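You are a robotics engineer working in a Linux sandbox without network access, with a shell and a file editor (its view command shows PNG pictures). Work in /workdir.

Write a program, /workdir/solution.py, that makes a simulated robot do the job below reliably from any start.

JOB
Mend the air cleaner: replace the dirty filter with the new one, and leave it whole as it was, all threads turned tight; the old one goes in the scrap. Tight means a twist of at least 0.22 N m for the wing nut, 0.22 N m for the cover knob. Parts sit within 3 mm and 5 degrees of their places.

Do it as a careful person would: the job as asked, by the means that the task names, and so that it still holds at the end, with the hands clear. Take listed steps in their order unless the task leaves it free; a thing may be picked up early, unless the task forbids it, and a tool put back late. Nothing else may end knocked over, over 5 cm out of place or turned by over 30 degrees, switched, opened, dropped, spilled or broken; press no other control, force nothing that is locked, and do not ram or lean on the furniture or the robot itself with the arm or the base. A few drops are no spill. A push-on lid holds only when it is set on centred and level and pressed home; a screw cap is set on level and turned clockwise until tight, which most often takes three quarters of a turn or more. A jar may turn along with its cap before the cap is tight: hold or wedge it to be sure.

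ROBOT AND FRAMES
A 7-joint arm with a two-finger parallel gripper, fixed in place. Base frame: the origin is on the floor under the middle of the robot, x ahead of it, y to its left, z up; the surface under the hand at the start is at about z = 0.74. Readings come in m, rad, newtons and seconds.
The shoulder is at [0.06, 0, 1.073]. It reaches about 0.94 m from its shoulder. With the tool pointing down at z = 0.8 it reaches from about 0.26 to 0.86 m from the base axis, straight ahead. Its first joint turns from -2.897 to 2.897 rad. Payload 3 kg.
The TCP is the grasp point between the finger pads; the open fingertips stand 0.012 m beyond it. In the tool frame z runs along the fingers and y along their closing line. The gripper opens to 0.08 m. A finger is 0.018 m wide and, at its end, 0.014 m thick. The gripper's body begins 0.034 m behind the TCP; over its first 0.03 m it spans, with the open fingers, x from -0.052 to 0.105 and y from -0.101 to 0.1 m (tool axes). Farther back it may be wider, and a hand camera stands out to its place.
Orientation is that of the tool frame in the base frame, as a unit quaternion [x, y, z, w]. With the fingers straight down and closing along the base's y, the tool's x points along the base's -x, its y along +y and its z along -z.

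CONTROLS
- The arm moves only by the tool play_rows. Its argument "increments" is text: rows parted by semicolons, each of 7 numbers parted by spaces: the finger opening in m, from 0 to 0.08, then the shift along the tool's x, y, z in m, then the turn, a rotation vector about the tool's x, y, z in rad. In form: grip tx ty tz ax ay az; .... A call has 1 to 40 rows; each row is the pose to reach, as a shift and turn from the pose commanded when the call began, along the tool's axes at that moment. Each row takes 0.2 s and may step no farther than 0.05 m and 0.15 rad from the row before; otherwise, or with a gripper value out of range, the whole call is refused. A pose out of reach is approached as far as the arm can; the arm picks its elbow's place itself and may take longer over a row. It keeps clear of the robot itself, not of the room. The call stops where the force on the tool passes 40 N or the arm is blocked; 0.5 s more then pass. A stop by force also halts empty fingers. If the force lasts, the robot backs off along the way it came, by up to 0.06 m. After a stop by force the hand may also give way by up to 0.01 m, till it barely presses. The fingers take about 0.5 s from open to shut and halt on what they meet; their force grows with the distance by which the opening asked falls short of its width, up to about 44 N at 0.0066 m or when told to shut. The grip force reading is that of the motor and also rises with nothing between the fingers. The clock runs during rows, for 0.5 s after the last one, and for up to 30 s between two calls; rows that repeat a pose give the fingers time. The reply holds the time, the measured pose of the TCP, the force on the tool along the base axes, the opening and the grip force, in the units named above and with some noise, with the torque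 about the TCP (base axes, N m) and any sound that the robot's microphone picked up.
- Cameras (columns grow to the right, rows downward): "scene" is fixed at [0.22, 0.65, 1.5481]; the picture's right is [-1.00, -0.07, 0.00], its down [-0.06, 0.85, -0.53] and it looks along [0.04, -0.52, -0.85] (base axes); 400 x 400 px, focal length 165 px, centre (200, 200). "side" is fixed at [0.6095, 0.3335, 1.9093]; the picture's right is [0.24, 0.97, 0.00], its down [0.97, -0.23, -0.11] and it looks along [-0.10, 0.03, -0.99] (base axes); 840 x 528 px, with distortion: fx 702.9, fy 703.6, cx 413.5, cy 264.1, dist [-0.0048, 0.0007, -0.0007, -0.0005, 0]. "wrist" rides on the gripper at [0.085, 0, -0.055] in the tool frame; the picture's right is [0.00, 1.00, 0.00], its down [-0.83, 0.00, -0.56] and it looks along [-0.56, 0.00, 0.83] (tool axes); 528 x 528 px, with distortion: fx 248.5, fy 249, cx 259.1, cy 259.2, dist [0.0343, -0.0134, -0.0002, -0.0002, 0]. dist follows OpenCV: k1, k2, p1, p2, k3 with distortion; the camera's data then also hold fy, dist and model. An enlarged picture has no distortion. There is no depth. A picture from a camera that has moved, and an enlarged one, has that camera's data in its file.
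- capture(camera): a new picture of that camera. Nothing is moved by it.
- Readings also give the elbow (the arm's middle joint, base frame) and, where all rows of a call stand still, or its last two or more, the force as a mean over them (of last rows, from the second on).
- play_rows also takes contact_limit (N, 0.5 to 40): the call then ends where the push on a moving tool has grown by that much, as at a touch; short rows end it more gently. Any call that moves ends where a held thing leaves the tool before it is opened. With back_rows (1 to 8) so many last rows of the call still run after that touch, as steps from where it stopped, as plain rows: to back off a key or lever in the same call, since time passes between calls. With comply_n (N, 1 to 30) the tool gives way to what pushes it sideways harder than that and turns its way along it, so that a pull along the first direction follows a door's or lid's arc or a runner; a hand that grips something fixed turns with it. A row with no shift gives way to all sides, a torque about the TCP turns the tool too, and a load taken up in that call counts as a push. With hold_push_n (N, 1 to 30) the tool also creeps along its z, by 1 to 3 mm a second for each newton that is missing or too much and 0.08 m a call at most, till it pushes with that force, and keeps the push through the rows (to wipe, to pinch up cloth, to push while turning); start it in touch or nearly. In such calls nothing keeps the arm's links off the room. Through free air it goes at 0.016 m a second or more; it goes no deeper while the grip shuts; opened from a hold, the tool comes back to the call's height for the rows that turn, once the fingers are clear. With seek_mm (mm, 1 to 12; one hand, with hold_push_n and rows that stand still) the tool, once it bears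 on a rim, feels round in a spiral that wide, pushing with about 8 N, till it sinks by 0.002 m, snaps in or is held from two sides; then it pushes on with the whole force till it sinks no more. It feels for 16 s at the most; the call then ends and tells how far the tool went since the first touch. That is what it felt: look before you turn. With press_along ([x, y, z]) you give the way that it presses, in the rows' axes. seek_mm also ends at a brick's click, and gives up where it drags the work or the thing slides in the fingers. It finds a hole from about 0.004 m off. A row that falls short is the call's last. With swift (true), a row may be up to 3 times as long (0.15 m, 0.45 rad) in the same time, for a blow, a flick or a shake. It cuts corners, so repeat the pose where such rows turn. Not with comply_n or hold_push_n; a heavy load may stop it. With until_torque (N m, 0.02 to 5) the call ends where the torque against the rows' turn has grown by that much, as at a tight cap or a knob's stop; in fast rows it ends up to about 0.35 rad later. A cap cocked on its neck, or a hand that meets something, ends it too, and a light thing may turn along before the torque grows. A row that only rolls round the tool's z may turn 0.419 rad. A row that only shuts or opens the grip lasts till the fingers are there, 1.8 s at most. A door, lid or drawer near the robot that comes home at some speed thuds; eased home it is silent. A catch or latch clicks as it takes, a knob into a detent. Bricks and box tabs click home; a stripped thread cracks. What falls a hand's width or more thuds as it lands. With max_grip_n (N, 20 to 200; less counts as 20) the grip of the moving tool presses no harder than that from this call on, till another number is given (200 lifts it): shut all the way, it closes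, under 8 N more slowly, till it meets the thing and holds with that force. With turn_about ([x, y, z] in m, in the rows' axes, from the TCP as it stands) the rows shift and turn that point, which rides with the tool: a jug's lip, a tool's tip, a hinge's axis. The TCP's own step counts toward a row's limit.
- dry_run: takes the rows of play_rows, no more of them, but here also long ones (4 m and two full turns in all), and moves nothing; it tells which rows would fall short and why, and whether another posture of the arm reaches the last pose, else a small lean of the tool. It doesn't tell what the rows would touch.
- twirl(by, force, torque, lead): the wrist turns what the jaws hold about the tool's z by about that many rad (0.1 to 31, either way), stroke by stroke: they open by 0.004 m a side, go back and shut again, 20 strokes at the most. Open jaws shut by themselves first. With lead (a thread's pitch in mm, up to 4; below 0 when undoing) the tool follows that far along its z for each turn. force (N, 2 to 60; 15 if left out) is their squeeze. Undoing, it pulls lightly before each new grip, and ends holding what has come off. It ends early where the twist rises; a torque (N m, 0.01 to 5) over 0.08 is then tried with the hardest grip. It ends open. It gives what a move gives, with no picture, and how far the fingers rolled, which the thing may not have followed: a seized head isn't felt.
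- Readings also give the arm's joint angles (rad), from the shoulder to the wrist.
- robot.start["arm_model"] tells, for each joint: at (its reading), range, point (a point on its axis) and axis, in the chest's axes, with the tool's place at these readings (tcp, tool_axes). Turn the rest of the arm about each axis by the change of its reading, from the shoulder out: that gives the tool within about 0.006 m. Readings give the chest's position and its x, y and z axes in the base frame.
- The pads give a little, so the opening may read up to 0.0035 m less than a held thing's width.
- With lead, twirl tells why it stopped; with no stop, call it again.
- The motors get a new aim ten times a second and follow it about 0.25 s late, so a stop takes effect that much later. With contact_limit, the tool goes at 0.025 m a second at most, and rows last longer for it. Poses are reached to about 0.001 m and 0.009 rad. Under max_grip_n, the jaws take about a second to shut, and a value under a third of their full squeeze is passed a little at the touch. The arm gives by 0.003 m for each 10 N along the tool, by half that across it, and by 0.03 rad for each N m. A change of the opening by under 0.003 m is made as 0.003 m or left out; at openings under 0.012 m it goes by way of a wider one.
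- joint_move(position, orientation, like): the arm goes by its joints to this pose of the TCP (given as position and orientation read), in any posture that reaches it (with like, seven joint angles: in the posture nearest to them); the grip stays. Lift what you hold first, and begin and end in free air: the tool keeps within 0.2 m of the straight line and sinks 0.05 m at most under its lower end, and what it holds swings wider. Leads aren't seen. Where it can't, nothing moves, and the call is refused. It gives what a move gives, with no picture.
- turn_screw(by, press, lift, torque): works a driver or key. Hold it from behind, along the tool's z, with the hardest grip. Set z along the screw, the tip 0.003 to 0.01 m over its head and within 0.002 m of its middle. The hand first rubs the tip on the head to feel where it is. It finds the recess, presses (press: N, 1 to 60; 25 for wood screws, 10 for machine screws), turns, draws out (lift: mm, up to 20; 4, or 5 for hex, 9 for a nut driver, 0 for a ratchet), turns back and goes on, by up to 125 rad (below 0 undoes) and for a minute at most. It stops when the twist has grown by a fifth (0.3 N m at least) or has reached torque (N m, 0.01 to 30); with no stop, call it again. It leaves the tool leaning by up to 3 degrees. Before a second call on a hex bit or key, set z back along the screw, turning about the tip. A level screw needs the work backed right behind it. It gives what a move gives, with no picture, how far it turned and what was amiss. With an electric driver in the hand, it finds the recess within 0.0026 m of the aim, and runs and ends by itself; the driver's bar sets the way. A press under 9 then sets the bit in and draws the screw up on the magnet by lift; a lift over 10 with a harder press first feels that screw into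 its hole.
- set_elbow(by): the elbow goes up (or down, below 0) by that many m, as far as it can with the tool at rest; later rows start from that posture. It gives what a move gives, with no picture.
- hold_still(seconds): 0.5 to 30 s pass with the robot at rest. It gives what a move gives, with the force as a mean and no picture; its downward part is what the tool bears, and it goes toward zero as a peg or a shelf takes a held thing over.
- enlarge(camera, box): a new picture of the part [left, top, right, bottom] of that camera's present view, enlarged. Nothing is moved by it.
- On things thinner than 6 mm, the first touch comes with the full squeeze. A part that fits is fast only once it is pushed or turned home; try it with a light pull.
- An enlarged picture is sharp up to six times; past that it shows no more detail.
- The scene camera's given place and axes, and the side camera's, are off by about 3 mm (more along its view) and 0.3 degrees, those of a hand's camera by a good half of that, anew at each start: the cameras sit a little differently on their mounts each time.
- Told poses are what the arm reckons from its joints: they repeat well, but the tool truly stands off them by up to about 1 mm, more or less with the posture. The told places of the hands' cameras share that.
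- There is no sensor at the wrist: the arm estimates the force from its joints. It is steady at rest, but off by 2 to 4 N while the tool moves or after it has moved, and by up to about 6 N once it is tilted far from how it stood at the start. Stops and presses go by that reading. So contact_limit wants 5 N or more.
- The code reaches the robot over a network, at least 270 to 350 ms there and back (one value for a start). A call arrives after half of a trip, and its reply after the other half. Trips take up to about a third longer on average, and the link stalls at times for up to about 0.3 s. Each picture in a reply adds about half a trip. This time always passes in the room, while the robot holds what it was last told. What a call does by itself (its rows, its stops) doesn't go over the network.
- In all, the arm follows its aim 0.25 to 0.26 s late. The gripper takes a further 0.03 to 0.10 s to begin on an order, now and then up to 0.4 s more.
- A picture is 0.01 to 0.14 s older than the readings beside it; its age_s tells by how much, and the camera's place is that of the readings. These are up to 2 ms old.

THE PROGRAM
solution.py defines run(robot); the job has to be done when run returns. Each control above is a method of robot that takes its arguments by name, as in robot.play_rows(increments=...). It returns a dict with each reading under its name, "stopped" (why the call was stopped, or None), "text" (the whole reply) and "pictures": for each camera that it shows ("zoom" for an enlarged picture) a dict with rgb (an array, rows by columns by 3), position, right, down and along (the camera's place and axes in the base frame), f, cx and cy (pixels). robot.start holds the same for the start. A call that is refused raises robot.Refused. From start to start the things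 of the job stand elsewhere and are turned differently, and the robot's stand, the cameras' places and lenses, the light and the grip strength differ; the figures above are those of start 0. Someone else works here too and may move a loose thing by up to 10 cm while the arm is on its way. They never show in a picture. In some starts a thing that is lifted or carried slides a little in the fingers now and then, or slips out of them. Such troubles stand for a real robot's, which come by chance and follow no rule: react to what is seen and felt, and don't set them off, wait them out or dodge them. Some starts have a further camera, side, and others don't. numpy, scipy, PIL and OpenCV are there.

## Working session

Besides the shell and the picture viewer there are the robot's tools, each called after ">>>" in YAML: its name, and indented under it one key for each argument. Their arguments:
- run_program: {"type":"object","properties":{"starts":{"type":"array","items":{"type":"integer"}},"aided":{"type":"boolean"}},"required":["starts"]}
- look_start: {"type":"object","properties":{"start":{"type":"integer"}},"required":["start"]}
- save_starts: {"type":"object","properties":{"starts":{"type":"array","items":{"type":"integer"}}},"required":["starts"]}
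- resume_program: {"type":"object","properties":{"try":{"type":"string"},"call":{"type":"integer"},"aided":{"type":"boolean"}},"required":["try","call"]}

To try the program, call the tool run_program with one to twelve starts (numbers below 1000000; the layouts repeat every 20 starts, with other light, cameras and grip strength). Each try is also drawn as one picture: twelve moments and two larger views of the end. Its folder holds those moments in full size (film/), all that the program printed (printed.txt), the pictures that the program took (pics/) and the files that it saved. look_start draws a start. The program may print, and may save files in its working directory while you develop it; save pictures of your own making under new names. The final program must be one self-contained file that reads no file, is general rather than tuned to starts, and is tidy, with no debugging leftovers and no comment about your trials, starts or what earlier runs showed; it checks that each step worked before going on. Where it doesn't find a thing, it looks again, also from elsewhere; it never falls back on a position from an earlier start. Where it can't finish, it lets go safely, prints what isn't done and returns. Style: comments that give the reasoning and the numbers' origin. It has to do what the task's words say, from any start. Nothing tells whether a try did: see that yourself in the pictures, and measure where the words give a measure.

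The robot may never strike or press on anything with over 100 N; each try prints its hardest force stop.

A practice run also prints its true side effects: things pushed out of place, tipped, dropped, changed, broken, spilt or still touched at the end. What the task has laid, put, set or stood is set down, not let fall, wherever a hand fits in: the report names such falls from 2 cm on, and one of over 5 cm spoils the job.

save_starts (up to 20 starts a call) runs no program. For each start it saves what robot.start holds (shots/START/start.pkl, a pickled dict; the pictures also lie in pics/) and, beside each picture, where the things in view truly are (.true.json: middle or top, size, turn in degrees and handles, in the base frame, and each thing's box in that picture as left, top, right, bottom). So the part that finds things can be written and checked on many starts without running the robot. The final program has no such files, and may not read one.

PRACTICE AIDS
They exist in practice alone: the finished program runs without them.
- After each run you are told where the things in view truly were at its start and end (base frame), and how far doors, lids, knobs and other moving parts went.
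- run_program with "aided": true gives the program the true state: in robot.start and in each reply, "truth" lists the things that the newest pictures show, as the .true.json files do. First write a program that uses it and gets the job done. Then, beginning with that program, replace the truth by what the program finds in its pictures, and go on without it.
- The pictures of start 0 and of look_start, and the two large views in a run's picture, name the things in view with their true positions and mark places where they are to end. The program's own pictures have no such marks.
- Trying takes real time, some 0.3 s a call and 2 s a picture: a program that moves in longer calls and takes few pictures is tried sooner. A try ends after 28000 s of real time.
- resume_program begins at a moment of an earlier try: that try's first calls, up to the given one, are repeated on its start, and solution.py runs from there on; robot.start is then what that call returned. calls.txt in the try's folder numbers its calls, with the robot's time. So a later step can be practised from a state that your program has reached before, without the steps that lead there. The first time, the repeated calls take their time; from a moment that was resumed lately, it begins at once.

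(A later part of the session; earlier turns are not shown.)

```bash
cd /workdir && sed -n 1,420p final.py
```

```text
"""Changes the filter of an engine's air cleaner.

The cover knob, the cover, the wing nut and the dirty filter come off the stud in turn. The
dirty filter goes in the scrap tray, and the cleaner is built up again with the new one.
Parts are found by their colours and then placed exactly by fitting their outlines to enlarged
wrist pictures. Every move onto a part or a seat ends by touch, and every step is checked by
touch or sight and tried again if it failed.

Lengths are in m and angles in rad unless noted.
"""
from contextlib import suppress
from dataclasses import dataclass
from functools import lru_cache
from itertools import chain, product

import cv2
import numpy as np
from numpy.lib.stride_tricks import sliding_window_view
from scipy.ndimage import map_coordinates
from scipy.spatial import ConvexHull
from scipy.spatial.transform import Rotation as Rot

deg = np.radians
UP = np.array([0.0, 0.0, 1.0])

# Heights over the floor, and places in the cleaner's frame, measured on the engine.
BENCH = 0.740
STUD_TOP = 0.860
ENGINE_TOP = 0.905
SHROUD_AHEAD = 0.175    # from the stud to the middle of the engine's red shroud
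TRAY_LEFT = -0.225      # the scrap tray stands beside the cleaner; it is looked for from there
TRAY_FLOOR = 0.744


class Trouble(Exception):
    """A step did not work; it may be tried again."""


class GiveUp(Exception):
    """The job cannot be finished."""


def wrap(angle, period=2 * np.pi):
    return (angle + period / 2) % period - period / 2


def azimuth(point):
    return np.arctan2(point[1], point[0])


def apart(a, b):
    """The distance of two points as seen from above."""
    return np.hypot(a[0] - b[0], a[1] - b[1])


# ---------------------------------------------------------------------------------------------
# The parts. A shape is a list of convex solids and a list of faces whose edges show inside the
# outline. They are given in mm, as measured in enlarged pictures, with the origin in the
# middle of the part's foot and z along its hole.

def ring(radius, z, x=0.0, y=0.0):
    angle = np.linspace(0, 2 * np.pi, 48, endpoint=False)
    return np.c_[x + radius * np.cos(angle), y + radius * np.sin(angle), np.full(48, z)] / 1000


def lathe(*profile, x=0.0, y=0.0):
    return np.vstack([ring(radius, z, x, y) for radius, z in profile])


def knob_shape():
    def disc(radius, **centre):
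        return lathe((radius - 1.5, 12.7), (radius, 14.2), (radius, 23.5), (radius - 1.5, 25), **centre)
    lobes = [disc(5.6, x=12.5 * np.cos(angle), y=12.5 * np.sin(angle)) for angle in deg(np.arange(0, 360, 60))]
    return [lathe((9, 0), (9, 12.7)), disc(15.6)] + lobes, [ring(8.7, 0), ring(3, 0)]


def cover_shape():
    solids = [lathe((43.5, 0), (43.2, 31), (41.3, 37.7), (27, 45)), lathe((27, 45), (24.5, 65.5), (24, 66))]
    return solids, [ring(41.3, 37.7), ring(24, 66), ring(3.5, 66), ring(43.2, 0)]


def filter_shape():
    solids = [lathe((27, 0), (28.2, 1), (28.2, 3.6)), lathe((27.3, 3.6), (27.3, 26.4)),
              lathe((28.2, 26.4), (28.2, 29.8), (27.1, 32))]
    return solids, [ring(4.5, 32), ring(28.2, 26.4), ring(17.5, 0), ring(28.2, 3.6)]


def nut_shape():
    def wing(side, corners):
        return np.array([[x, side * y, z] for y, z in corners for x in (-1.6, 1.6)]) / 1000
    edge = [(6.6, 8.5), (15, 18), (19.7, 16.6), (19.7, 11.1), (11.1, 2.4), (6.6, 1.2)]
    solids = [lathe((7.6, 0), (7.6, 9)), wing(1, edge), wing(-1, edge)]
    backs = [wing(side, edge[i:i + 2]) for side in (-1, 1) for i in (0, 1)]
    return solids, backs + [ring(7.5, 9), ring(5, 9), ring(7.3, 0), ring(4, 0)]


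def tray_shape():
    def rim(radius, z):
        return np.vstack([ring(radius, z, x, y)[::3] for x in (-50, 50) for y in (-65, 65)])
    return [np.vstack([rim(6, 0), rim(10, 30)])], [rim(10, 30)]


@dataclass
class Grip:
    height: float           # how far over its foot the fingers take a part
    width: float            # the opening that is read when it is held there
    gape: float             # the opening that passes it with about 0.01 m to spare on each side
    aside: float = 0.0      # how far off its axis, along the closing line


@dataclass(eq=False)
class Part:
    name: str
    shape: tuple
    colour: tuple           # ranges of hue (degrees), saturation and value; None for bare metal
    layers: tuple           # how much brightness, redness and greenness tell its edges
    spins: tuple = (0,)     # the turns about its axis (degrees) that give different outlines
    tilts: tuple = ()       # the tilts (degrees) at which it may lie when toppled
    rolls: tuple = (0,)     # and its turns about its axis then
    seat: float = 0.0       # the height of its foot in the assembled cleaner
    grip: Grip = None
    from_foot: Grip = None  # the grip of a hand that has to come from the side of its foot
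    pitch: float = 0.0      # how far the hand has to be tipped to take it off its seat
    depth: float = 0.0      # how far beyond the TCP its axis then crosses the fingers
    thread: float = 0.0     # how far it rises on its thread before it is free

    def __post_init__(self):
        self.points = np.vstack(self.shape[0])
        self.height = self.points[:, 2].max()
        self.radius = np.hypot(*self.points[:, :2].T).max()


RED = (-12, 9), (0.4, 1), (0.2, 1)
KNOB = Part('cover knob', knob_shape(), ((31, 55), (0.52, 1), (0.35, 1)), (0, 1, 3),
            spins=range(0, 60, 15), tilts=(65, 90), rolls=(0, 30),
            seat=0.850, grip=Grip(0.021, 0.0347, 0.054), from_foot=Grip(-0.0035, 0.017, 0.038), thread=0.0056)
# The cover's skirt is wider than the jaws: from that side, it is pinched by its wall.
COVER = Part('filter cover', cover_shape(), ((-180, 180), (0, 0.25), (0, 0.27)), (1, 1, 0), tilts=(90, 120),
             seat=0.784, grip=Grip(0.059, 0.0525, 0.074), from_foot=Grip(0.004, 0.0025, 0.022, aside=0.042))
NUT = Part('wing nut', nut_shape(), None, (1, 1.5, 0), spins=range(0, 180, 6), tilts=(90, 115), rolls=(-18, 0, 18),
           seat=0.816, grip=Grip(0.017, 0.0387, 0.056), from_foot=Grip(0.010, 0.0387, 0.056), thread=0.0072)
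# The filter sits so low that a level hand would strike the shroud; tipped, it stays clear. The grip is as
# deep as leaves the fingers 0.004 m over the dish's rim.
FILTER = dict(tilts=(90,), seat=0.784, grip=Grip(0.022, 0.055, 0.074), from_foot=Grip(0.010, 0.055, 0.074),
              pitch=deg(35), depth=0.005)
OLD = Part('dirty filter', filter_shape(), ((10, 32), (0.3, 0.7), (0.15, 0.62)), (0.3, 2, 0), **FILTER)
NEW = Part('new filter', filter_shape(), ((10, 29), (0.7, 1), (0.4, 1)), (0.3, 2, 0), **FILTER)
TRAY = Part('scrap tray', tray_shape(), ((-180, 180), (0, 0.25), (0.27, 1)), (1, 2, 0), spins=range(0, 180, 6))


LEVEL = deg(6)      # a smaller tilt may be the pictures' error


@dataclass
class Place:
    """Where a part is, and the share of its outline that was seen there."""
    foot: np.ndarray
    turn: Rot
    score: float = 0.0

    @property
    def axis(self):
        return self.turn.apply(UP)

    @property
    def tilt(self):
        return np.arccos(np.clip(self.axis[2], -1, 1))

    @property
    def yaw(self):
        """The yaw of a hand that closes along the part's y, as the wings of the nut lie."""
        return azimuth(self.turn.apply([0, 1, 0])) - np.pi / 2

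    def points(self, part):
        return self.turn.apply(part.points) + self.foot

    def middle(self, part):
        return self.foot + self.axis * part.height / 2

    def is_like(self, other):
        return np.linalg.norm(self.foot - other.foot) < 0.012 and np.dot(self.axis, other.axis) > np.cos(deg(15))


def standing(part, foot):
    """The ways in which a part may stand upright at a point."""
    return [Place(np.array(foot, float), Rot.from_euler('z', deg(spin))) for spin in part.spins]


def resting(part, point, turn):
    """A part that rests, turned so, on a surface, with its middle over this point of it."""
    middle = turn.apply(UP) * part.height / 2
    return Place(point - np.r_[middle[:2], turn.apply(part.points)[:, 2].min()], turn)


# ---------------------------------------------------------------------------------------------
# The arm. A pose is [x, y, z, yaw, pitch, lean] of the TCP. With all angles zero the fingers
# point down and close along the base's y. Pitch tips the hand about its closing line, camera
# side down when negative; lean tips it sideways. Yaw is not wrapped, as the wrist cannot wrap.

FINGERS_DOWN = Rot.from_quat([0, 1, 0, 0])
OPEN = 0.08


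def attitude(pose):
    return Rot.from_euler('ZYX', [pose[3], pose[4], -pose[5]]) * FINGERS_DOWN


def hand_pose(point, yaw, pitch=0.0, lean=0.0, depth=0.0):
    """The pose that has the point this far beyond the TCP."""
    pose = np.r_[point, yaw, pitch, lean]
    pose[:3] -= attitude(pose).apply([0, 0, depth])
    return pose


def raised(pose, by):
    return pose + [0, 0, by, 0, 0, 0]


def backed(pose, by):
    """The pose drawn back along the fingers."""
    return hand_pose(pose[:3], *pose[3:], depth=by)


def upright_pitch(axis):
    """The pitch of the hand that sets this axis of the tool frame upright."""
    return np.arctan2(axis[0], -axis[2])


def flips_wrist(pose):
    """Near the bench the forearm points down and 20 to 45 degrees outward. Fingers that come in line with it, or
    point farther out, make the wrist flip over."""
    outward, sideways, _ = Rot.from_euler('z', -azimuth(pose)).apply(attitude(pose).apply(UP))
    return outward > np.sin(deg(36 if abs(sideways) > np.sin(deg(14)) else 21))


def to_base(pose, points):
    return attitude(pose).apply(points) + pose[:3]


def to_tool(pose, points):
    return attitude(pose).inv().apply(points - pose[:3])


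def split(start, poses, step, turn=0.145):
    """Poses from start on through the given ones, at most a step and a turn apart."""
    rows = []
    for pose in poses:
        change = pose - start
        angle = np.hypot(abs(change[3]) + abs(change[5]), change[4])    # at worst, yaw and lean add up
        count = int(np.ceil(max(np.linalg.norm(change[:3]) / step, angle / turn, 1)))
        rows += [start + change * k / count for k in range(1, count + 1)]
        start = pose
    return rows


def finger(side, opening):
    """Corners in the tool frame that enclose a finger, as the wrist camera sees it."""
    sections = (0.0105, -0.001, 0.0135), (0.0105, 0.016, 0.0135), (0.012, -0.001, -0.034), (0.016, 0.035, -0.034)
    return np.array([[x, side * (opening / 2 + y), z] for half, y, z in sections for x in (-half, half)])


@lru_cache
def hand_points(opening):
    """Points all through the fingers, the gripper's body, the camera and the wrist, in the tool frame."""
    boxes = [((-0.009, 0.009), (side * opening / 2, side * (opening / 2 + thickness)), length)
             for side in (-1, 1) for thickness, length in ((0.016, (-0.012, 0.012)), (0.03, (-0.034, -0.022)))]
    boxes += [((-0.02, 0.02), (-0.07, 0.07), (-0.048, -0.034)),
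              ((-0.04, 0.04), (-0.101, 0.101), (-0.10, -0.048)),
              ((0.052, 0.105), (-0.035, 0.035), (-0.08, -0.052)),
              ((-0.052, 0.052), (-0.052, 0.052), (-0.25, -0.046))]
    grids = [np.meshgrid(*[np.linspace(a, b, 2 + int(abs(b - a) / 0.015)) for a, b in box]) for box in boxes]
    return np.vstack([np.stack(grid, -1).reshape(-1, 3) for grid in grids])


class Arm:
    """Plays rows, and keeps track of the commanded pose, from which the rows count."""

    def __init__(self, robot):
        self.robot = robot
        self.reading = robot.start
        # The wrist's range is centred 45 degrees left of the arm's direction; that unwraps the yaw.
        self.pose = np.r_[0, 0, 0, azimuth(robot.start['position']) + deg(45), 0, 0]
        self.pose = self.measured()
        self.grip = OPEN
        self.held = None    # the opening at which a part is held

    def measured(self):
        yaw, pitch, lean = (Rot.from_quat(self.reading['orientation']) * FINGERS_DOWN.inv()).as_euler('ZYX')
        return np.r_[self.reading['position'], self.pose[3] + wrap(yaw - self.pose[3]), pitch, -lean]

    def text(self, rows):
        lines, last = [], np.zeros(3)
        for row in rows:
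            turn = (attitude(self.pose).inv() * attitude(row)).as_rotvec()
            if np.linalg.norm(turn - last) > np.pi:     # past half a turn, go on the long way round
                turn *= 1 - 2 * np.pi / np.linalg.norm(turn)
            lines.append(' '.join('%.5f' % value for value in (self.grip, *to_tool(self.pose, row[:3]), *turn)))
            last = turn
        return ';'.join(lines)

    def play(self, increments, goal, **options):
        """One call of play_rows. Returns why it stopped early, if it did."""
        try:
            self.reading = self.robot.play_rows(increments=increments, **options)
        except self.robot.Refused as refusal:
            raise Trouble('a move was refused (%s)' % refusal)
        stopped = self.reading['stopped']
        start, self.pose = self.pose, goal
        way = goal - start
        if stopped and "row's line" in stopped and way[:3].any():
            self.pose = start + way * np.dot(self.measured()[:3] - start[:3], way[:3]) / np.dot(way[:3], way[:3])
        elif stopped:
            self.pose = start + way / 2     # the yaw is within half a turn of this one
            self.pose = self.measured()
        if self.held and abs(self.reading['opening'] - self.held) > 0.004:
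            # The fingers have closed further: in the air, or on the part where it is thinner.
            self.reading = self.robot.hold_still(seconds=1.5)
            self.held = self.reading['opening'] if self.reading['opening'] > 0.001 else None
            raise Trouble('it slipped in the fingers')
        return stopped

    def move(self, *poses, grip=None, step=0.04, **options):
        """Moves through the poses. Returns why it stopped early, if it did."""
        if grip is not None:
            self.grip = grip
        rows = split(self.pose, poses or [self.pose], step, 0.4 if options.get('swift') else 0.145)
        for first in range(0, len(rows), 40):
            chunk = rows[first:first + 40]
            stopped = self.play(self.text(chunk), chunk[-1], **options)
            if stopped and 'left the tool' in stopped:
                # The opening shows that nothing was lost (a pushed wing loses touch, too): go on.
                nearest = np.argmin(np.linalg.norm((np.array(chunk) - self.pose) * [1, 1, 1, 0.1, 0.1, 0.1], axis=1))
                return self.move(*rows[min(first + nearest + 1, len(rows) - 1):], step=step, **options)
            if stopped:
                return stopped
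        return None

    def go(self, *poses, **options):
        """A move through free air, which has to arrive. A small miss, as is left by a push, is made up for once."""
        for _ in range(2):
            stopped = self.move(*poses, **options)
            error = self.measured() - self.pose
            miss = np.linalg.norm(error[:3])
            if not stopped and miss < 0.003 and np.abs(error[3:]).max() < 0.05:
                # Sums of many steps drift, and single readings show the joints' friction: blend the two.
                self.pose = self.pose + 0.4 * error
                return
            self.pose, poses = self.measured(), poses[-1:]
            if stopped or miss > 0.01:
                break
        raise Trouble('the hand did not arrive (%s)' % (stopped or 'out of reach'))

    def feel(self, pose):
        """Moves slowly till it touches, with the least force that can be told. Did it touch?"""
        return bool(self.move(pose, step=0.004, contact_limit=5))

    def lower(self, pose, beyond=0.0, slack=0.002):
        """Feels its way down to the pose, and lower by beyond. Did it get there?

        An early touch is tried twice, as the force reading alone may wander that much."""
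        for _ in range(2):
            self.feel(raised(pose, -beyond))
            if self.pose[2] < pose[2] + slack:
                return True
        return False

    def press(self, pose, force, **options):
        """Pushes straight down with this force, and keeps that up on a slow way to the pose."""
        down = attitude(self.pose).inv().apply(-UP).tolist()
        self.move(self.pose, self.pose, pose, step=0.004, hold_push_n=force, press_along=down, **options)
        self.pose = self.measured()

    def roll(self, by, grip, **options):
        """Turns the level hand about its axis, after a row that sets the grip."""
        self.grip = grip
        count = int(np.ceil(abs(by) / 0.35))
        rows = ['%.5f 0 0 0 0 0 %.5f' % (grip, -by * k / max(count, 1)) for k in range(count + 1)]
        return self.play(';'.join(rows), self.pose + [0, 0, 0, by, 0, 0], **options)

    def unwind(self, pose):
        """Draws back, rises and goes by the joints to a high, level pose, with the elbow up and the wrist straight.

        Rows leave the elbow wherever it has drifted, and from there the wrist may flip or meet its limits."""
        self.move(backed(self.pose, 0.03))
        self.move(raised(self.pose, max(0, pose[2] - self.pose[2])))
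        like = [azimuth(pose), -0.4, 0, 2.3, 0, 1.2, azimuth(pose) - pose[3]]
        with suppress(self.robot.Refused):
            self.reading = self.robot.joint_move(position=pose[:3].tolist(), like=[float(angle) for angle in like],
                                                 orientation=attitude(pose).as_quat().tolist())
            self.pose = pose
        self.pose = self.measured()

    def can_follow(self, way):
        rows = way[::-int(np.ceil(len(way) / 40))][::-1]
        try:
            return self.robot.dry_run(increments=self.text(rows))['text'].startswith('every row is in reach')
        except self.robot.Refused:
            return False

    def shut_on(self, width, force=200, slack=0.002):
        """Shuts the fingers. Is something of this width between them?"""
        self.move(grip=0.0, max_grip_n=force)
        if abs(self.reading['opening'] - width) < slack:
            self.held = self.reading['opening']
        return self.held is not None

    def release(self, opening):
        self.held = None
        self.move(grip=opening)


@dataclass
class Block:
    """An obstacle that stands on the bench: a rectangle, grown by a radius, up to a height."""
    centre: np.ndarray
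    top: float
    radius: float = 0.0
    half: tuple = (0.0, 0.0)
    yaw: float = 0.0
```

```bash
cd /workdir && sed -n 420,850p final.py
```

```text
    def aside(self, points):
        """How far points are from it as seen from above; below zero within it."""
        beyond = np.abs(Rot.from_euler('z', -self.yaw).apply(points - self.centre)[:, :2]) - self.half
        return np.linalg.norm(np.maximum(beyond, 0), axis=1) + np.minimum(beyond.max(1), 0) - self.radius


def clearance(points, blocks):
    return min(np.maximum(block.aside(points), points[:, 2] - block.top).min() for block in blocks)


def crowding(spot, blocks, upright=False):
    """How far a spot on the bench falls short of having room for the hand, and of being well in reach.

    Nearer than 0.48 m, a level hand is in line with the forearm. A toppled part needs reach to spare."""
    reach = np.hypot(*spot[:2])
    return max(0, 0.13 - clearance(spot[None], blocks)) + max(0, 0.48 - reach, reach - (0.72 if upright else 0.62))


def rise_needed(points, blocks, floor, margin):
    """How far the points must rise to be over the floor, and by the margin over blocks within 0.012 m."""
    rises = [np.max(block.top + margin - points[block.aside(points) < 0.012, 2], initial=0) for block in blocks]
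    return max(floor - points[:, 2].min(), *rises)


# ---------------------------------------------------------------------------------------------
# Sight

CLEAR_EDGE = 0.025      # a slope per pixel that counts in full: a step of about 9 % in brightness


class View:
    """A picture without distortion, its camera, and the pixels that the fingers leave free."""

    def __init__(self, picture):
        self.rgb, self.f = np.ascontiguousarray(picture['rgb']), float(picture['f'])
        self.centre = np.array([picture['cx'], picture['cy']], float)
        if 'dist' in picture:
            lens, plain = (np.array([[self.f, 0, self.centre[0]], [0, fy, self.centre[1]], [0, 0, 1]])
                           for fy in (picture['fy'], self.f))
            self.rgb = cv2.undistort(self.rgb, lens, np.array(picture['dist'], float), None, plain)
        self.eye = np.array(picture['position'], float)
        self.axes = np.array([picture['right'], picture['down'], picture['along']], float)
        self.free = np.ones(self.rgb.shape[:2], np.float32)
        self.known_slopes = {}

    def correct(self, error):
        """Shifts and turns the camera along and about its own axes."""
        self.eye = self.eye + error[:3] @ self.axes
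        self.axes = Rot.from_rotvec(error[3:] @ self.axes).apply(self.axes)

    def project(self, points):
        local = (np.atleast_2d(points) - self.eye) @ self.axes.T
        return self.centre + self.f * local[:, :2] / np.maximum(local[:, 2:], 0.001)

    def at_height(self, pixel, z):
        ray = np.r_[(pixel - self.centre) / self.f, 1] @ self.axes
        return self.eye + ray * (z - self.eye[2]) / ray[2]

    def covered(self, points):
        """The pixels that a convex body covers."""
        corners = cv2.convexHull(np.int32(self.project(points)))
        return cv2.fillConvexPoly(np.zeros_like(self.free), corners, 1)

    def hide(self, points):
        self.free *= 1 - self.covered(points)

    def coloured(self, colour):
        hsv = cv2.cvtColor(cv2.GaussianBlur(np.float32(self.rgb) / 255, (0, 0), 0.7), cv2.COLOR_RGB2HSV)
        hsv[..., 0] = wrap(hsv[..., 0], 360)
        low, high = np.transpose(colour)
        return np.all((hsv >= low) & (hsv <= high), axis=2) * self.free

    def layers(self, blur):
        """Log brightness and two colour shares: shadows hardly show in the latter."""
        red, green, blue = np.moveaxis(cv2.GaussianBlur(np.float32(self.rgb), (0, 0), blur), 2, 0)
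        total = red + green + blue + 40     # the offset keeps the grain of dark pixels down
        return np.dstack([np.log(total), (red - blue) / total, (green - blue) / total])

    def odd(self):
        """Pixels that are not plain bench: of another colour than most, or with fine detail."""
        layers = self.layers(0.9)
        tint = np.abs(layers[..., 1] - np.median(layers[..., 1])) > 0.07
        detail = np.abs(layers[..., 0] - cv2.GaussianBlur(layers[..., 0], (0, 0), 2.5))
        detail = cv2.GaussianBlur(detail, (0, 0), 1.5)
        return (tint | (detail > 0.012 + 2 * np.median(detail))) * self.free

    def slopes(self, weights):
        if weights not in self.known_slopes:
            layers = self.layers(1.3) * np.float32(weights)
            self.known_slopes[weights] = [cv2.Sobel(layers, cv2.CV_32F, dx, 1 - dx) / 8 * self.free[..., None]
                                          for dx in (1, 0)]
        return self.known_slopes[weights]

    def outline(self, part, place, step=5.0):
        """Points on the part's visible edges, every few pixels: in space, as pixels, and their normals."""
        solids, faces = part.shape
        hulls, samples = [], []
        for points in solids + faces:
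            points = place.turn.apply(points) + place.foot
            pixels = self.project(points)
            order = cv2.convexHull(np.float32(pixels), returnPoints=False)[:, 0]
            points, pixels = points[order], pixels[order]
            sides = np.roll(pixels, -1, 0) - pixels
            lengths = np.linalg.norm(sides, axis=1) + 1e-9
            normals = sides[:, ::-1] * [1, -1] / lengths[:, None]
            hulls.append((normals, (pixels * normals).sum(1)))
            ends = np.r_[0, np.cumsum(lengths)]
            along = np.arange(step / 2, min(ends[-1], 5000), step)
            i = np.searchsorted(ends, along, 'right') - 1
            share = ((along - ends[i]) / lengths[i])[:, None]
            samples.append(np.c_[points[i] + share * (np.roll(points, -1, 0) - points)[i],
                                 pixels[i] + share * sides[i], normals[i]])
        # A solid's outline is lost inside any other solid, a face's edge behind a solid on the camera's side of it.
        levels = [(piece[:, 2].min() + piece[:, 2].max()) / 2 for piece in solids + faces]
        eye_level = np.dot(place.axis, self.eye - place.foot)
        for k, level in enumerate(levels):
            for j, (normals, offsets) in enumerate(hulls[:len(solids)]):
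                if j != k and (k < len(solids) or (levels[j] - level) * (eye_level - level) > 0):
                    outside = samples[k][:, 3:5] + 0.5 * samples[k][:, 5:]
                    samples[k] = samples[k][(outside @ normals.T - offsets).max(1) > 0]
        samples = np.vstack(samples)
        samples = samples[map_coordinates(self.free, samples[:, [4, 3]].T, order=0, cval=1) > 0]
        return samples[:, :3], samples[:, 3:5], samples[:, 5:]


MAP_STEP = 0.003
MAP = np.stack(np.meshgrid(np.arange(-0.3, 1.1, MAP_STEP), np.arange(-1.1, 1.1, MAP_STEP)), axis=2)


def from_above(view, mask, z):
    """A mask of the picture laid on the level plane at z, over all that the arm can reach."""
    pixels = view.project(np.c_[MAP.reshape(-1, 2), np.full(MAP.size // 2, z)])
    return cv2.remap(np.float32(mask), np.float32(pixels.reshape(MAP.shape)), None, cv2.INTER_LINEAR)


def patches(view, mask, z, radius, count=12):
    """Places at height z where the mask fills a circle of this radius and little around it."""
    plan = from_above(view, mask, z)
    inner, outer = (cv2.GaussianBlur(plan, (0, 0), share * radius / MAP_STEP) for share in (0.6, 1.2))
    contrast = inner - 1.25 * outer
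    found = []
    for _ in range(count):
        row, column = np.unravel_index(contrast.argmax(), contrast.shape)
        if contrast[row, column] < 0.02:
            break
        found.append((contrast[row, column], np.r_[MAP[row, column], z]))
        cv2.circle(contrast, (int(column), int(row)), int(2 * radius / MAP_STEP), 0, -1)
    return found


def shroud_bearing(view, stud):
    """The direction from the stud to the engine, and the red area that tells it.

    Within 0.115 m of the stud, the only red is the near edge of the round shroud, and that is
    symmetric about the line sought."""
    offsets = MAP - stud[:2]
    red = from_above(view, view.coloured(RED), 0.872) * (np.linalg.norm(offsets, axis=2) < 0.115)
    return azimuth((offsets * red[..., None]).sum((0, 1))), red.sum() * MAP_STEP ** 2


def edge_strength(gx, gy, nx, ny):
    """How strong an edge with this normal is; slopes along the edge count against it."""
    return np.linalg.norm(gx * nx + gy * ny, axis=-1) - 0.7 * np.linalg.norm(gy * nx - gx * ny, axis=-1)


def nearest_edges(slopes, pixels, normals, reach):
    """For each outline point, the way along its normal to the best edge, and how clear that is."""
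    steps = np.arange(-reach, reach + 0.1, 0.5)
    line = np.float32(pixels[:, None] + steps[:, None] * normals[:, None])
    gx, gy = (cv2.remap(slope, line, None, cv2.INTER_LINEAR) for slope in slopes)
    strength = edge_strength(gx, gy, *normals.T[:, :, None, None])
    inner = strength[:, 1:-1]
    peaks = np.where((inner >= strength[:, :-2]) & (inner >= strength[:, 2:]), inner, 0)
    best = np.argmax(peaks * np.exp(-(steps[1:-1] / reach) ** 2), axis=1)
    return steps[best + 1], np.clip(peaks[np.arange(len(best)), best] / CLEAR_EDGE, 0, 1)


def refine(view, part, place, spread):
    """Moves a place till the part's outline lies on the picture's edges (robust least squares).

    The spread says how far off the place may be: three shifts and three turns, in base axes."""
    total = np.zeros(6)     # in units of the spread
    for reach in (12, 12, 8, 6, 4, 3, 3):   # pixels
        points, pixels, normals = view.outline(part, place)
        if len(points) < 20:
            return Place(place.foot, place.turn)
        offsets, weights = nearest_edges(view.slopes(part.layers), pixels, normals, reach)
        # How many pixels each point moves along its normal as it moves in space.
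        pull = np.c_[normals * view.f, -((pixels - view.centre) * normals).sum(1)] @ view.axes
        pull /= (points - view.eye) @ view.axes[2:].T
        middle = place.middle(part)
        rows = np.c_[pull, np.cross(points - middle, pull)] * spread
        change = np.zeros(6)
        for _ in range(4):
            # Neighbouring points err alike, so each counts as if it were good to 2.5 pixels only.
            trust = weights / 2.5 ** 2 / (1 + ((offsets - rows @ change) / (0.3 * reach)) ** 2)
            change = np.linalg.solve(rows.T @ (rows * trust[:, None]) + np.eye(6), rows.T @ (trust * offsets) - total)
        total += change
        score = np.mean(weights * np.exp(-((offsets - rows @ change) / 2.0) ** 2))
        shift, swing = np.split(change * spread, 2)
        turn = Rot.from_rotvec(swing) * place.turn
        place = Place(middle + shift - turn.apply(UP) * part.height / 2, turn, score)
    return place


def best_of(places):
    return max(places, key=lambda place: place.score, default=None)


def match(view, part, places, spread, reach):
    """The best fit of the part among the given places, each shifted by up to reach.

    Each outline is first slid over coarse maps of the edges in eight directions; the best few
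    are then refined."""
    cell = 5    # pixels
    maps = [np.clip(edge_strength(*view.slopes(part.layers), np.cos(angle), np.sin(angle)) / CLEAR_EDGE, 0, 1)
            for angle in np.float32(np.arange(8) * np.pi / 8)]
    maps = np.array([cv2.dilate(edges, np.ones((cell + 2, cell + 2))) for edges in maps])
    maps = maps[:, cell // 2::cell, cell // 2::cell]
    maps -= 0.5 * np.roll(maps, 4, axis=0)      # clutter has edges in all directions
    span = int(reach * view.f / np.linalg.norm(places[0].foot - view.eye) / cell) + 1
    maps = np.pad(maps, ((0, 0), (span, span + 1), (span, span + 1)))
    windows = sliding_window_view(maps, (2 * span + 1,) * 2, (1, 2))
    trials = []
    for place in places:
        _, pixels, normals = view.outline(part, place, step=8.0)
        if len(pixels) >= 12:
            directions = np.round(np.arctan2(normals[:, 1], normals[:, 0]) * 8 / np.pi).astype(int) % 8
            columns, rows = np.clip(pixels // cell, 0, np.array(windows.shape[2:0:-1]) - 1).astype(int).T
            votes = windows[directions, rows, columns].mean(0)
            shift = (np.array(np.unravel_index(votes.argmax(), votes.shape))[::-1] - span) * cell
            ray = place.middle(part) - view.eye
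            moved = shift / view.f * (ray @ view.axes[2]) @ view.axes[:2]
            if ray[2] < -0.4 * np.linalg.norm(ray):     # seen from well above, it can keep its height
                moved -= (ray + moved) * moved[2] / (ray + moved)[2]
            trials.append((votes.max(), Place(place.foot + moved, place.turn)))
    trials.sort(key=lambda trial: -trial[0])
    fits = [refine(view, part, place, spread) for _, place in trials[:4 + len(trials) // 20]]
    return best_of(fits) or Place(places[0].foot, places[0].turn)


SEEN, SURE = 0.5, 0.68      # true fits score 0.55 to 0.95, chance fits in clutter under 0.5


class Eyes:
    """Finds parts with the wrist camera."""

    def __init__(self, robot, arm):
        self.robot, self.arm = robot, arm
        self.first_view, self.first_pose = View(robot.start['pictures']['wrist']), arm.measured()
        self.error = np.zeros(6)    # of the camera's mounting, see calibrate

    def view(self, point=None, size=None):
        """A new picture: the whole one, or enlarged to this distance round a point."""
        first = self.first_view
        if point is None:
            view = View(self.robot.capture(camera='wrist')['pictures']['wrist'])
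        else:
            # The camera rides on the hand, so the first picture's data tell where the point shows.
            point = to_base(self.first_pose, to_tool(self.arm.measured(), point))
            side = min(first.free.shape) - 1
            half = int(np.clip(first.f * size / max((point - first.eye) @ first.axes[2], 0.01), side / 12, side / 2))
            x, y = (int(value) for value in np.clip(first.project(point)[0], half, side - half))
            box = [x - half, y - half, x + half, y + half]
            view = View(self.robot.enlarge(camera='wrist', box=box)['pictures']['zoom'])
        # The hand settles by up to 1 mm after a move's reply; the camera's place tells where it is now.
        turn = Rot.from_matrix(view.axes.T @ first.axes) * attitude(self.first_pose)
        position = view.eye - turn.apply(to_tool(self.first_pose, first.eye))
        self.arm.reading = {**self.arm.reading, 'position': position, 'orientation': turn.as_quat()}
        view.correct(self.error)
        for side in (-1, 1):
            view.hide(turn.apply(finger(side, self.arm.reading['opening'])) + position)
        return view

    def close_view(self, part, point, reach):
        return self.view(point, 1.3 * part.radius + 0.01 + reach)

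    def fit(self, view, part, places, spread, reach):
        """The best of the places; it scores nothing where the part's colour is not there."""
        place = match(view, part, places, spread, reach)
        if part in (OLD, NEW):      # only the hole tells a filter's ends apart: try it the other way round
            reversed_place = Place(place.foot + place.axis * part.height, place.turn * Rot.from_euler('x', np.pi))
            place = best_of([place, refine(view, part, reversed_place, spread)])
        if part.colour:
            inside = view.covered(place.points(part)) * view.free
            if (view.coloured(part.colour) * inside).sum() < 0.15 * inside.sum():
                place.score = 0.0
        return place

    def look(self, part, place, reach=0.012):
        """The part's place if it is near this one and stands or lies much like it, else None."""
        view = self.close_view(part, place.middle(part), reach)
        places = [Place(place.foot, place.turn * Rot.from_euler('z', deg(spin))) for spin in part.spins]
        swing = 0.05 if place.tilt < LEVEL else 0.12
        found = self.fit(view, part, places, [0.004] * 3 + [swing, swing, 0.1], reach)
        return found if found.score > SEEN else None

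    def look_in_hand(self, part, carried):
        """The held part's place in the tool frame, or None. It may have swung about the closing line,
        and slid down by up to the pads' length."""
        view = self.close_view(part, to_base(self.arm.measured(), carried.middle(part)), 0.008)
        hand = self.arm.measured()
        spins = part.spins if part is KNOB else [0]     # the pads have lined up the nut's wings
        swings = [Rot.from_euler('y', deg(angle)) for angle in (0, -12, 12, -24, 24, -40, 40)]
        found = Place(carried.foot, carried.turn)
        for slide in (0, 0.007, 0.014, 0.021):
            places = [Place(to_base(hand, swing.apply(carried.foot)) - slide * UP,
                            attitude(hand) * swing * carried.turn * Rot.from_euler('z', deg(spin)))
                      for swing, spin in product(swings, spins)]
            found = best_of([found, self.fit(view, part, places, [0.003] * 3 + [0.08] * 3, 0.008)])
            if found.score > SURE:
                break
        if found.score > SEEN:
            return Place(to_tool(hand, found.foot), attitude(hand).inv() * found.turn, found.score)
        return None

    def identify(self, part, point):
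        """The part's place if it is on the line of sight to the point, however it lies, else None.

        The likely ways are tried first: on either end on the bench, then toppled, and then in any attitude
        on the engine or the stud. A fit counts less as the fingers hide more of it."""
        view = self.close_view(part, point, 0.02)
        pixel = view.project(point)[0]
        ends = [(0, tilt, spin) for tilt in (0, 180) for spin in part.spins]
        sides = [(way, tilt, spin) for way in range(0, 360, 15) for tilt in part.tilts for spin in part.rolls]
        askew = [(way, tilt, spin) for way in range(0, 360, 30) for tilt in (15, 30, 45, 60) for spin in part.rolls]
        best = Place(point, Rot.identity())
        for angles, heights in ((ends, [BENCH]), (sides, [BENCH]), (ends + sides + askew, np.arange(0.76, 0.89, 0.02))):
            places = [resting(part, np.r_[view.at_height(pixel, z + min(part.radius, part.height / 2))[:2], z], turn)
                      for turn in Rot.from_euler('ZYZ', deg(angles)) for z in heights]
            place = self.fit(view, part, places, [0.01, 0.01, 0.015 if len(heights) > 1 else 0.002] + [0.15] * 3, 0.02)
            inside = view.covered(place.points(part))
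            place.score *= (inside * view.free).sum() / max(inside.sum(), 1)
            best = best_of([best, place])
            if best.score > SURE or part is TRAY:
                break
        return best if best.score > SEEN else None

    def sightings(self, view, part, others):
        """Points of a whole picture where the part may lie on the bench among the others, the likeliest first."""
        mask = view.odd()
        for other, place in others.items():
            mask *= 1 - cv2.dilate(view.covered(place.points(other)), np.ones((5, 5)))
        if part.colour:
            mask = np.maximum(view.coloured(part.colour), 0.4 * mask)
        radius = part.radius * (0.7 if part is NUT else 1)  # the nut fills little of its circle
        return [point for _, point in patches(view, mask, BENCH + part.height / 2, radius, 20)]

    def calibrate(self, sights):
        """Finds the camera's mounting error from pictures of the seated knob. Returns the knob's foot.

        sights are the camera's axes, its place, and the knob's foot as seen from there. The error turns with the
        hand and the knob does not, which tells them apart. The mounting is off by about 2 mm and 3 mrad, the
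        arm by 0.7 mm; a fit is good to 0.2 mm across the view and 0.5 mm along it."""
        rows = [np.c_[np.zeros((6, 3)), np.diag([1 / 0.002] * 3 + [1 / 0.003] * 3)], np.eye(9)[2:3] / 0.0007]
        values = [np.zeros(6), [KNOB.seat / 0.0007]]
        for axes, eye, foot in sights:
            weight = 1 / np.array([0.0002, 0.0002, 0.0005])
            rows.append(weight[:, None] * np.c_[axes, -np.eye(3), -np.cross(np.eye(3), axes @ (foot - eye)).T])
            values.append(weight * (axes @ foot))
        solution = np.linalg.lstsq(np.vstack(rows), np.concatenate(values), rcond=None)[0]
        self.error = self.error + solution[3:]
        return solution[:3]


# ---------------------------------------------------------------------------------------------
# The job

TRIES = 12              # for each step
HOVER = 0.045           # from this high over a grip the camera sees the whole part between the fingers
SAG = 0.02              # a carried part is kept this far over things, as it may slide down in the fingers
UPRIGHT = deg(15)       # a part that stands straighter than this has not toppled
PITCHES = deg(np.arange(-40, 56, 5))    # beyond these the camera or the gripper's body meets the bench
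WRIST_RANGE = deg([-100, 185])          # the yaws, from the arm's direction, that the last joint allows with ease
# Where the hand looks over the bench from: ahead and left of the stud, and its yaw (degrees).
LOOKOUTS = ((-0.23, 0, 0), (-0.18, -0.18, 0), (-0.18, 0.18, 0), (0, 0, 150),
            (-0.08, 0, 0), (-0.1, -0.1, 90), (-0.1, 0.1, -80))


class Handler:
    """Knows where things are, and takes, carries and sets down the parts."""

    def __init__(self, robot):
        self.robot = robot
        self.arm = Arm(robot)
        self.eyes = Eyes(robot, self.arm)
        self.stud = None        # a point of the stud's axis
        self.heading = 0.0      # from the stud to the engine
        self.at = {}            # the places of the parts that are not in the hand
        self.part = None        # the part that was gripped last
        self.carried = None     # its place in the tool frame
        self.gape = OPEN        # and the opening that lets it go
        self.shunned = []       # spots where it could not be set down
        self.failed = []        # poses in which it could not be gripped

    # What is where

    def point(self, ahead, left, z):
        return Rot.from_euler('z', self.heading).apply([ahead, left, 0]) + self.on_stud(z)

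    def on_stud(self, z):
        return np.r_[self.stud[:2], z]

    def is_on_stud(self, part):
        place = self.at.get(part)
        return place is not None and apart(place.middle(part), self.stud) < 0.006 and place.tilt < UPRIGHT

    def fixed_blocks(self):
        return [Block(self.stud, 0.791, 0.047),                                             # the cleaner's dish
                Block(self.stud, STUD_TOP, 0.012),      # the stud, too thick to pass between the hand's points
                Block(self.point(SHROUD_AHEAD, 0, 0), 0.885, 0.10),                         # the shroud
                Block(self.point(SHROUD_AHEAD, 0, 0), ENGINE_TOP, 0.06),                    # the starter on it
                Block(self.point(0.155, -0.03, 0), 0.78, 0, (0.10, 0.11), self.heading),    # base and intake pipe
                Block(self.point(0.175, -0.12, 0), 0.87, 0, (0.06, 0.06), self.heading),    # cylinder head
                Block(self.point(0.30, 0.36, 0), 1.0, 0, (0.19, 0.25), self.heading)]       # the standing leaflet

    def loose_blocks(self, but=None):
        blocks = []
        for part, place in self.at.items():
            points = place.points(part)
            top = points[:, 2].max()
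            if part is TRAY:
                for side, (wall, half) in product((-1, 1), (((0.058, 0, 0), (0, 0.075)), ((0, 0.073, 0), (0.06, 0)))):
                    blocks.append(Block(place.foot + side * place.turn.apply(wall), top, 0.003, half, place.yaw))
            elif part is not but:
                middle = place.middle(part)
                blocks.append(Block(middle, top, np.hypot(*(points - middle)[:, :2].T).max()))
        return blocks

    def blocks(self):
```

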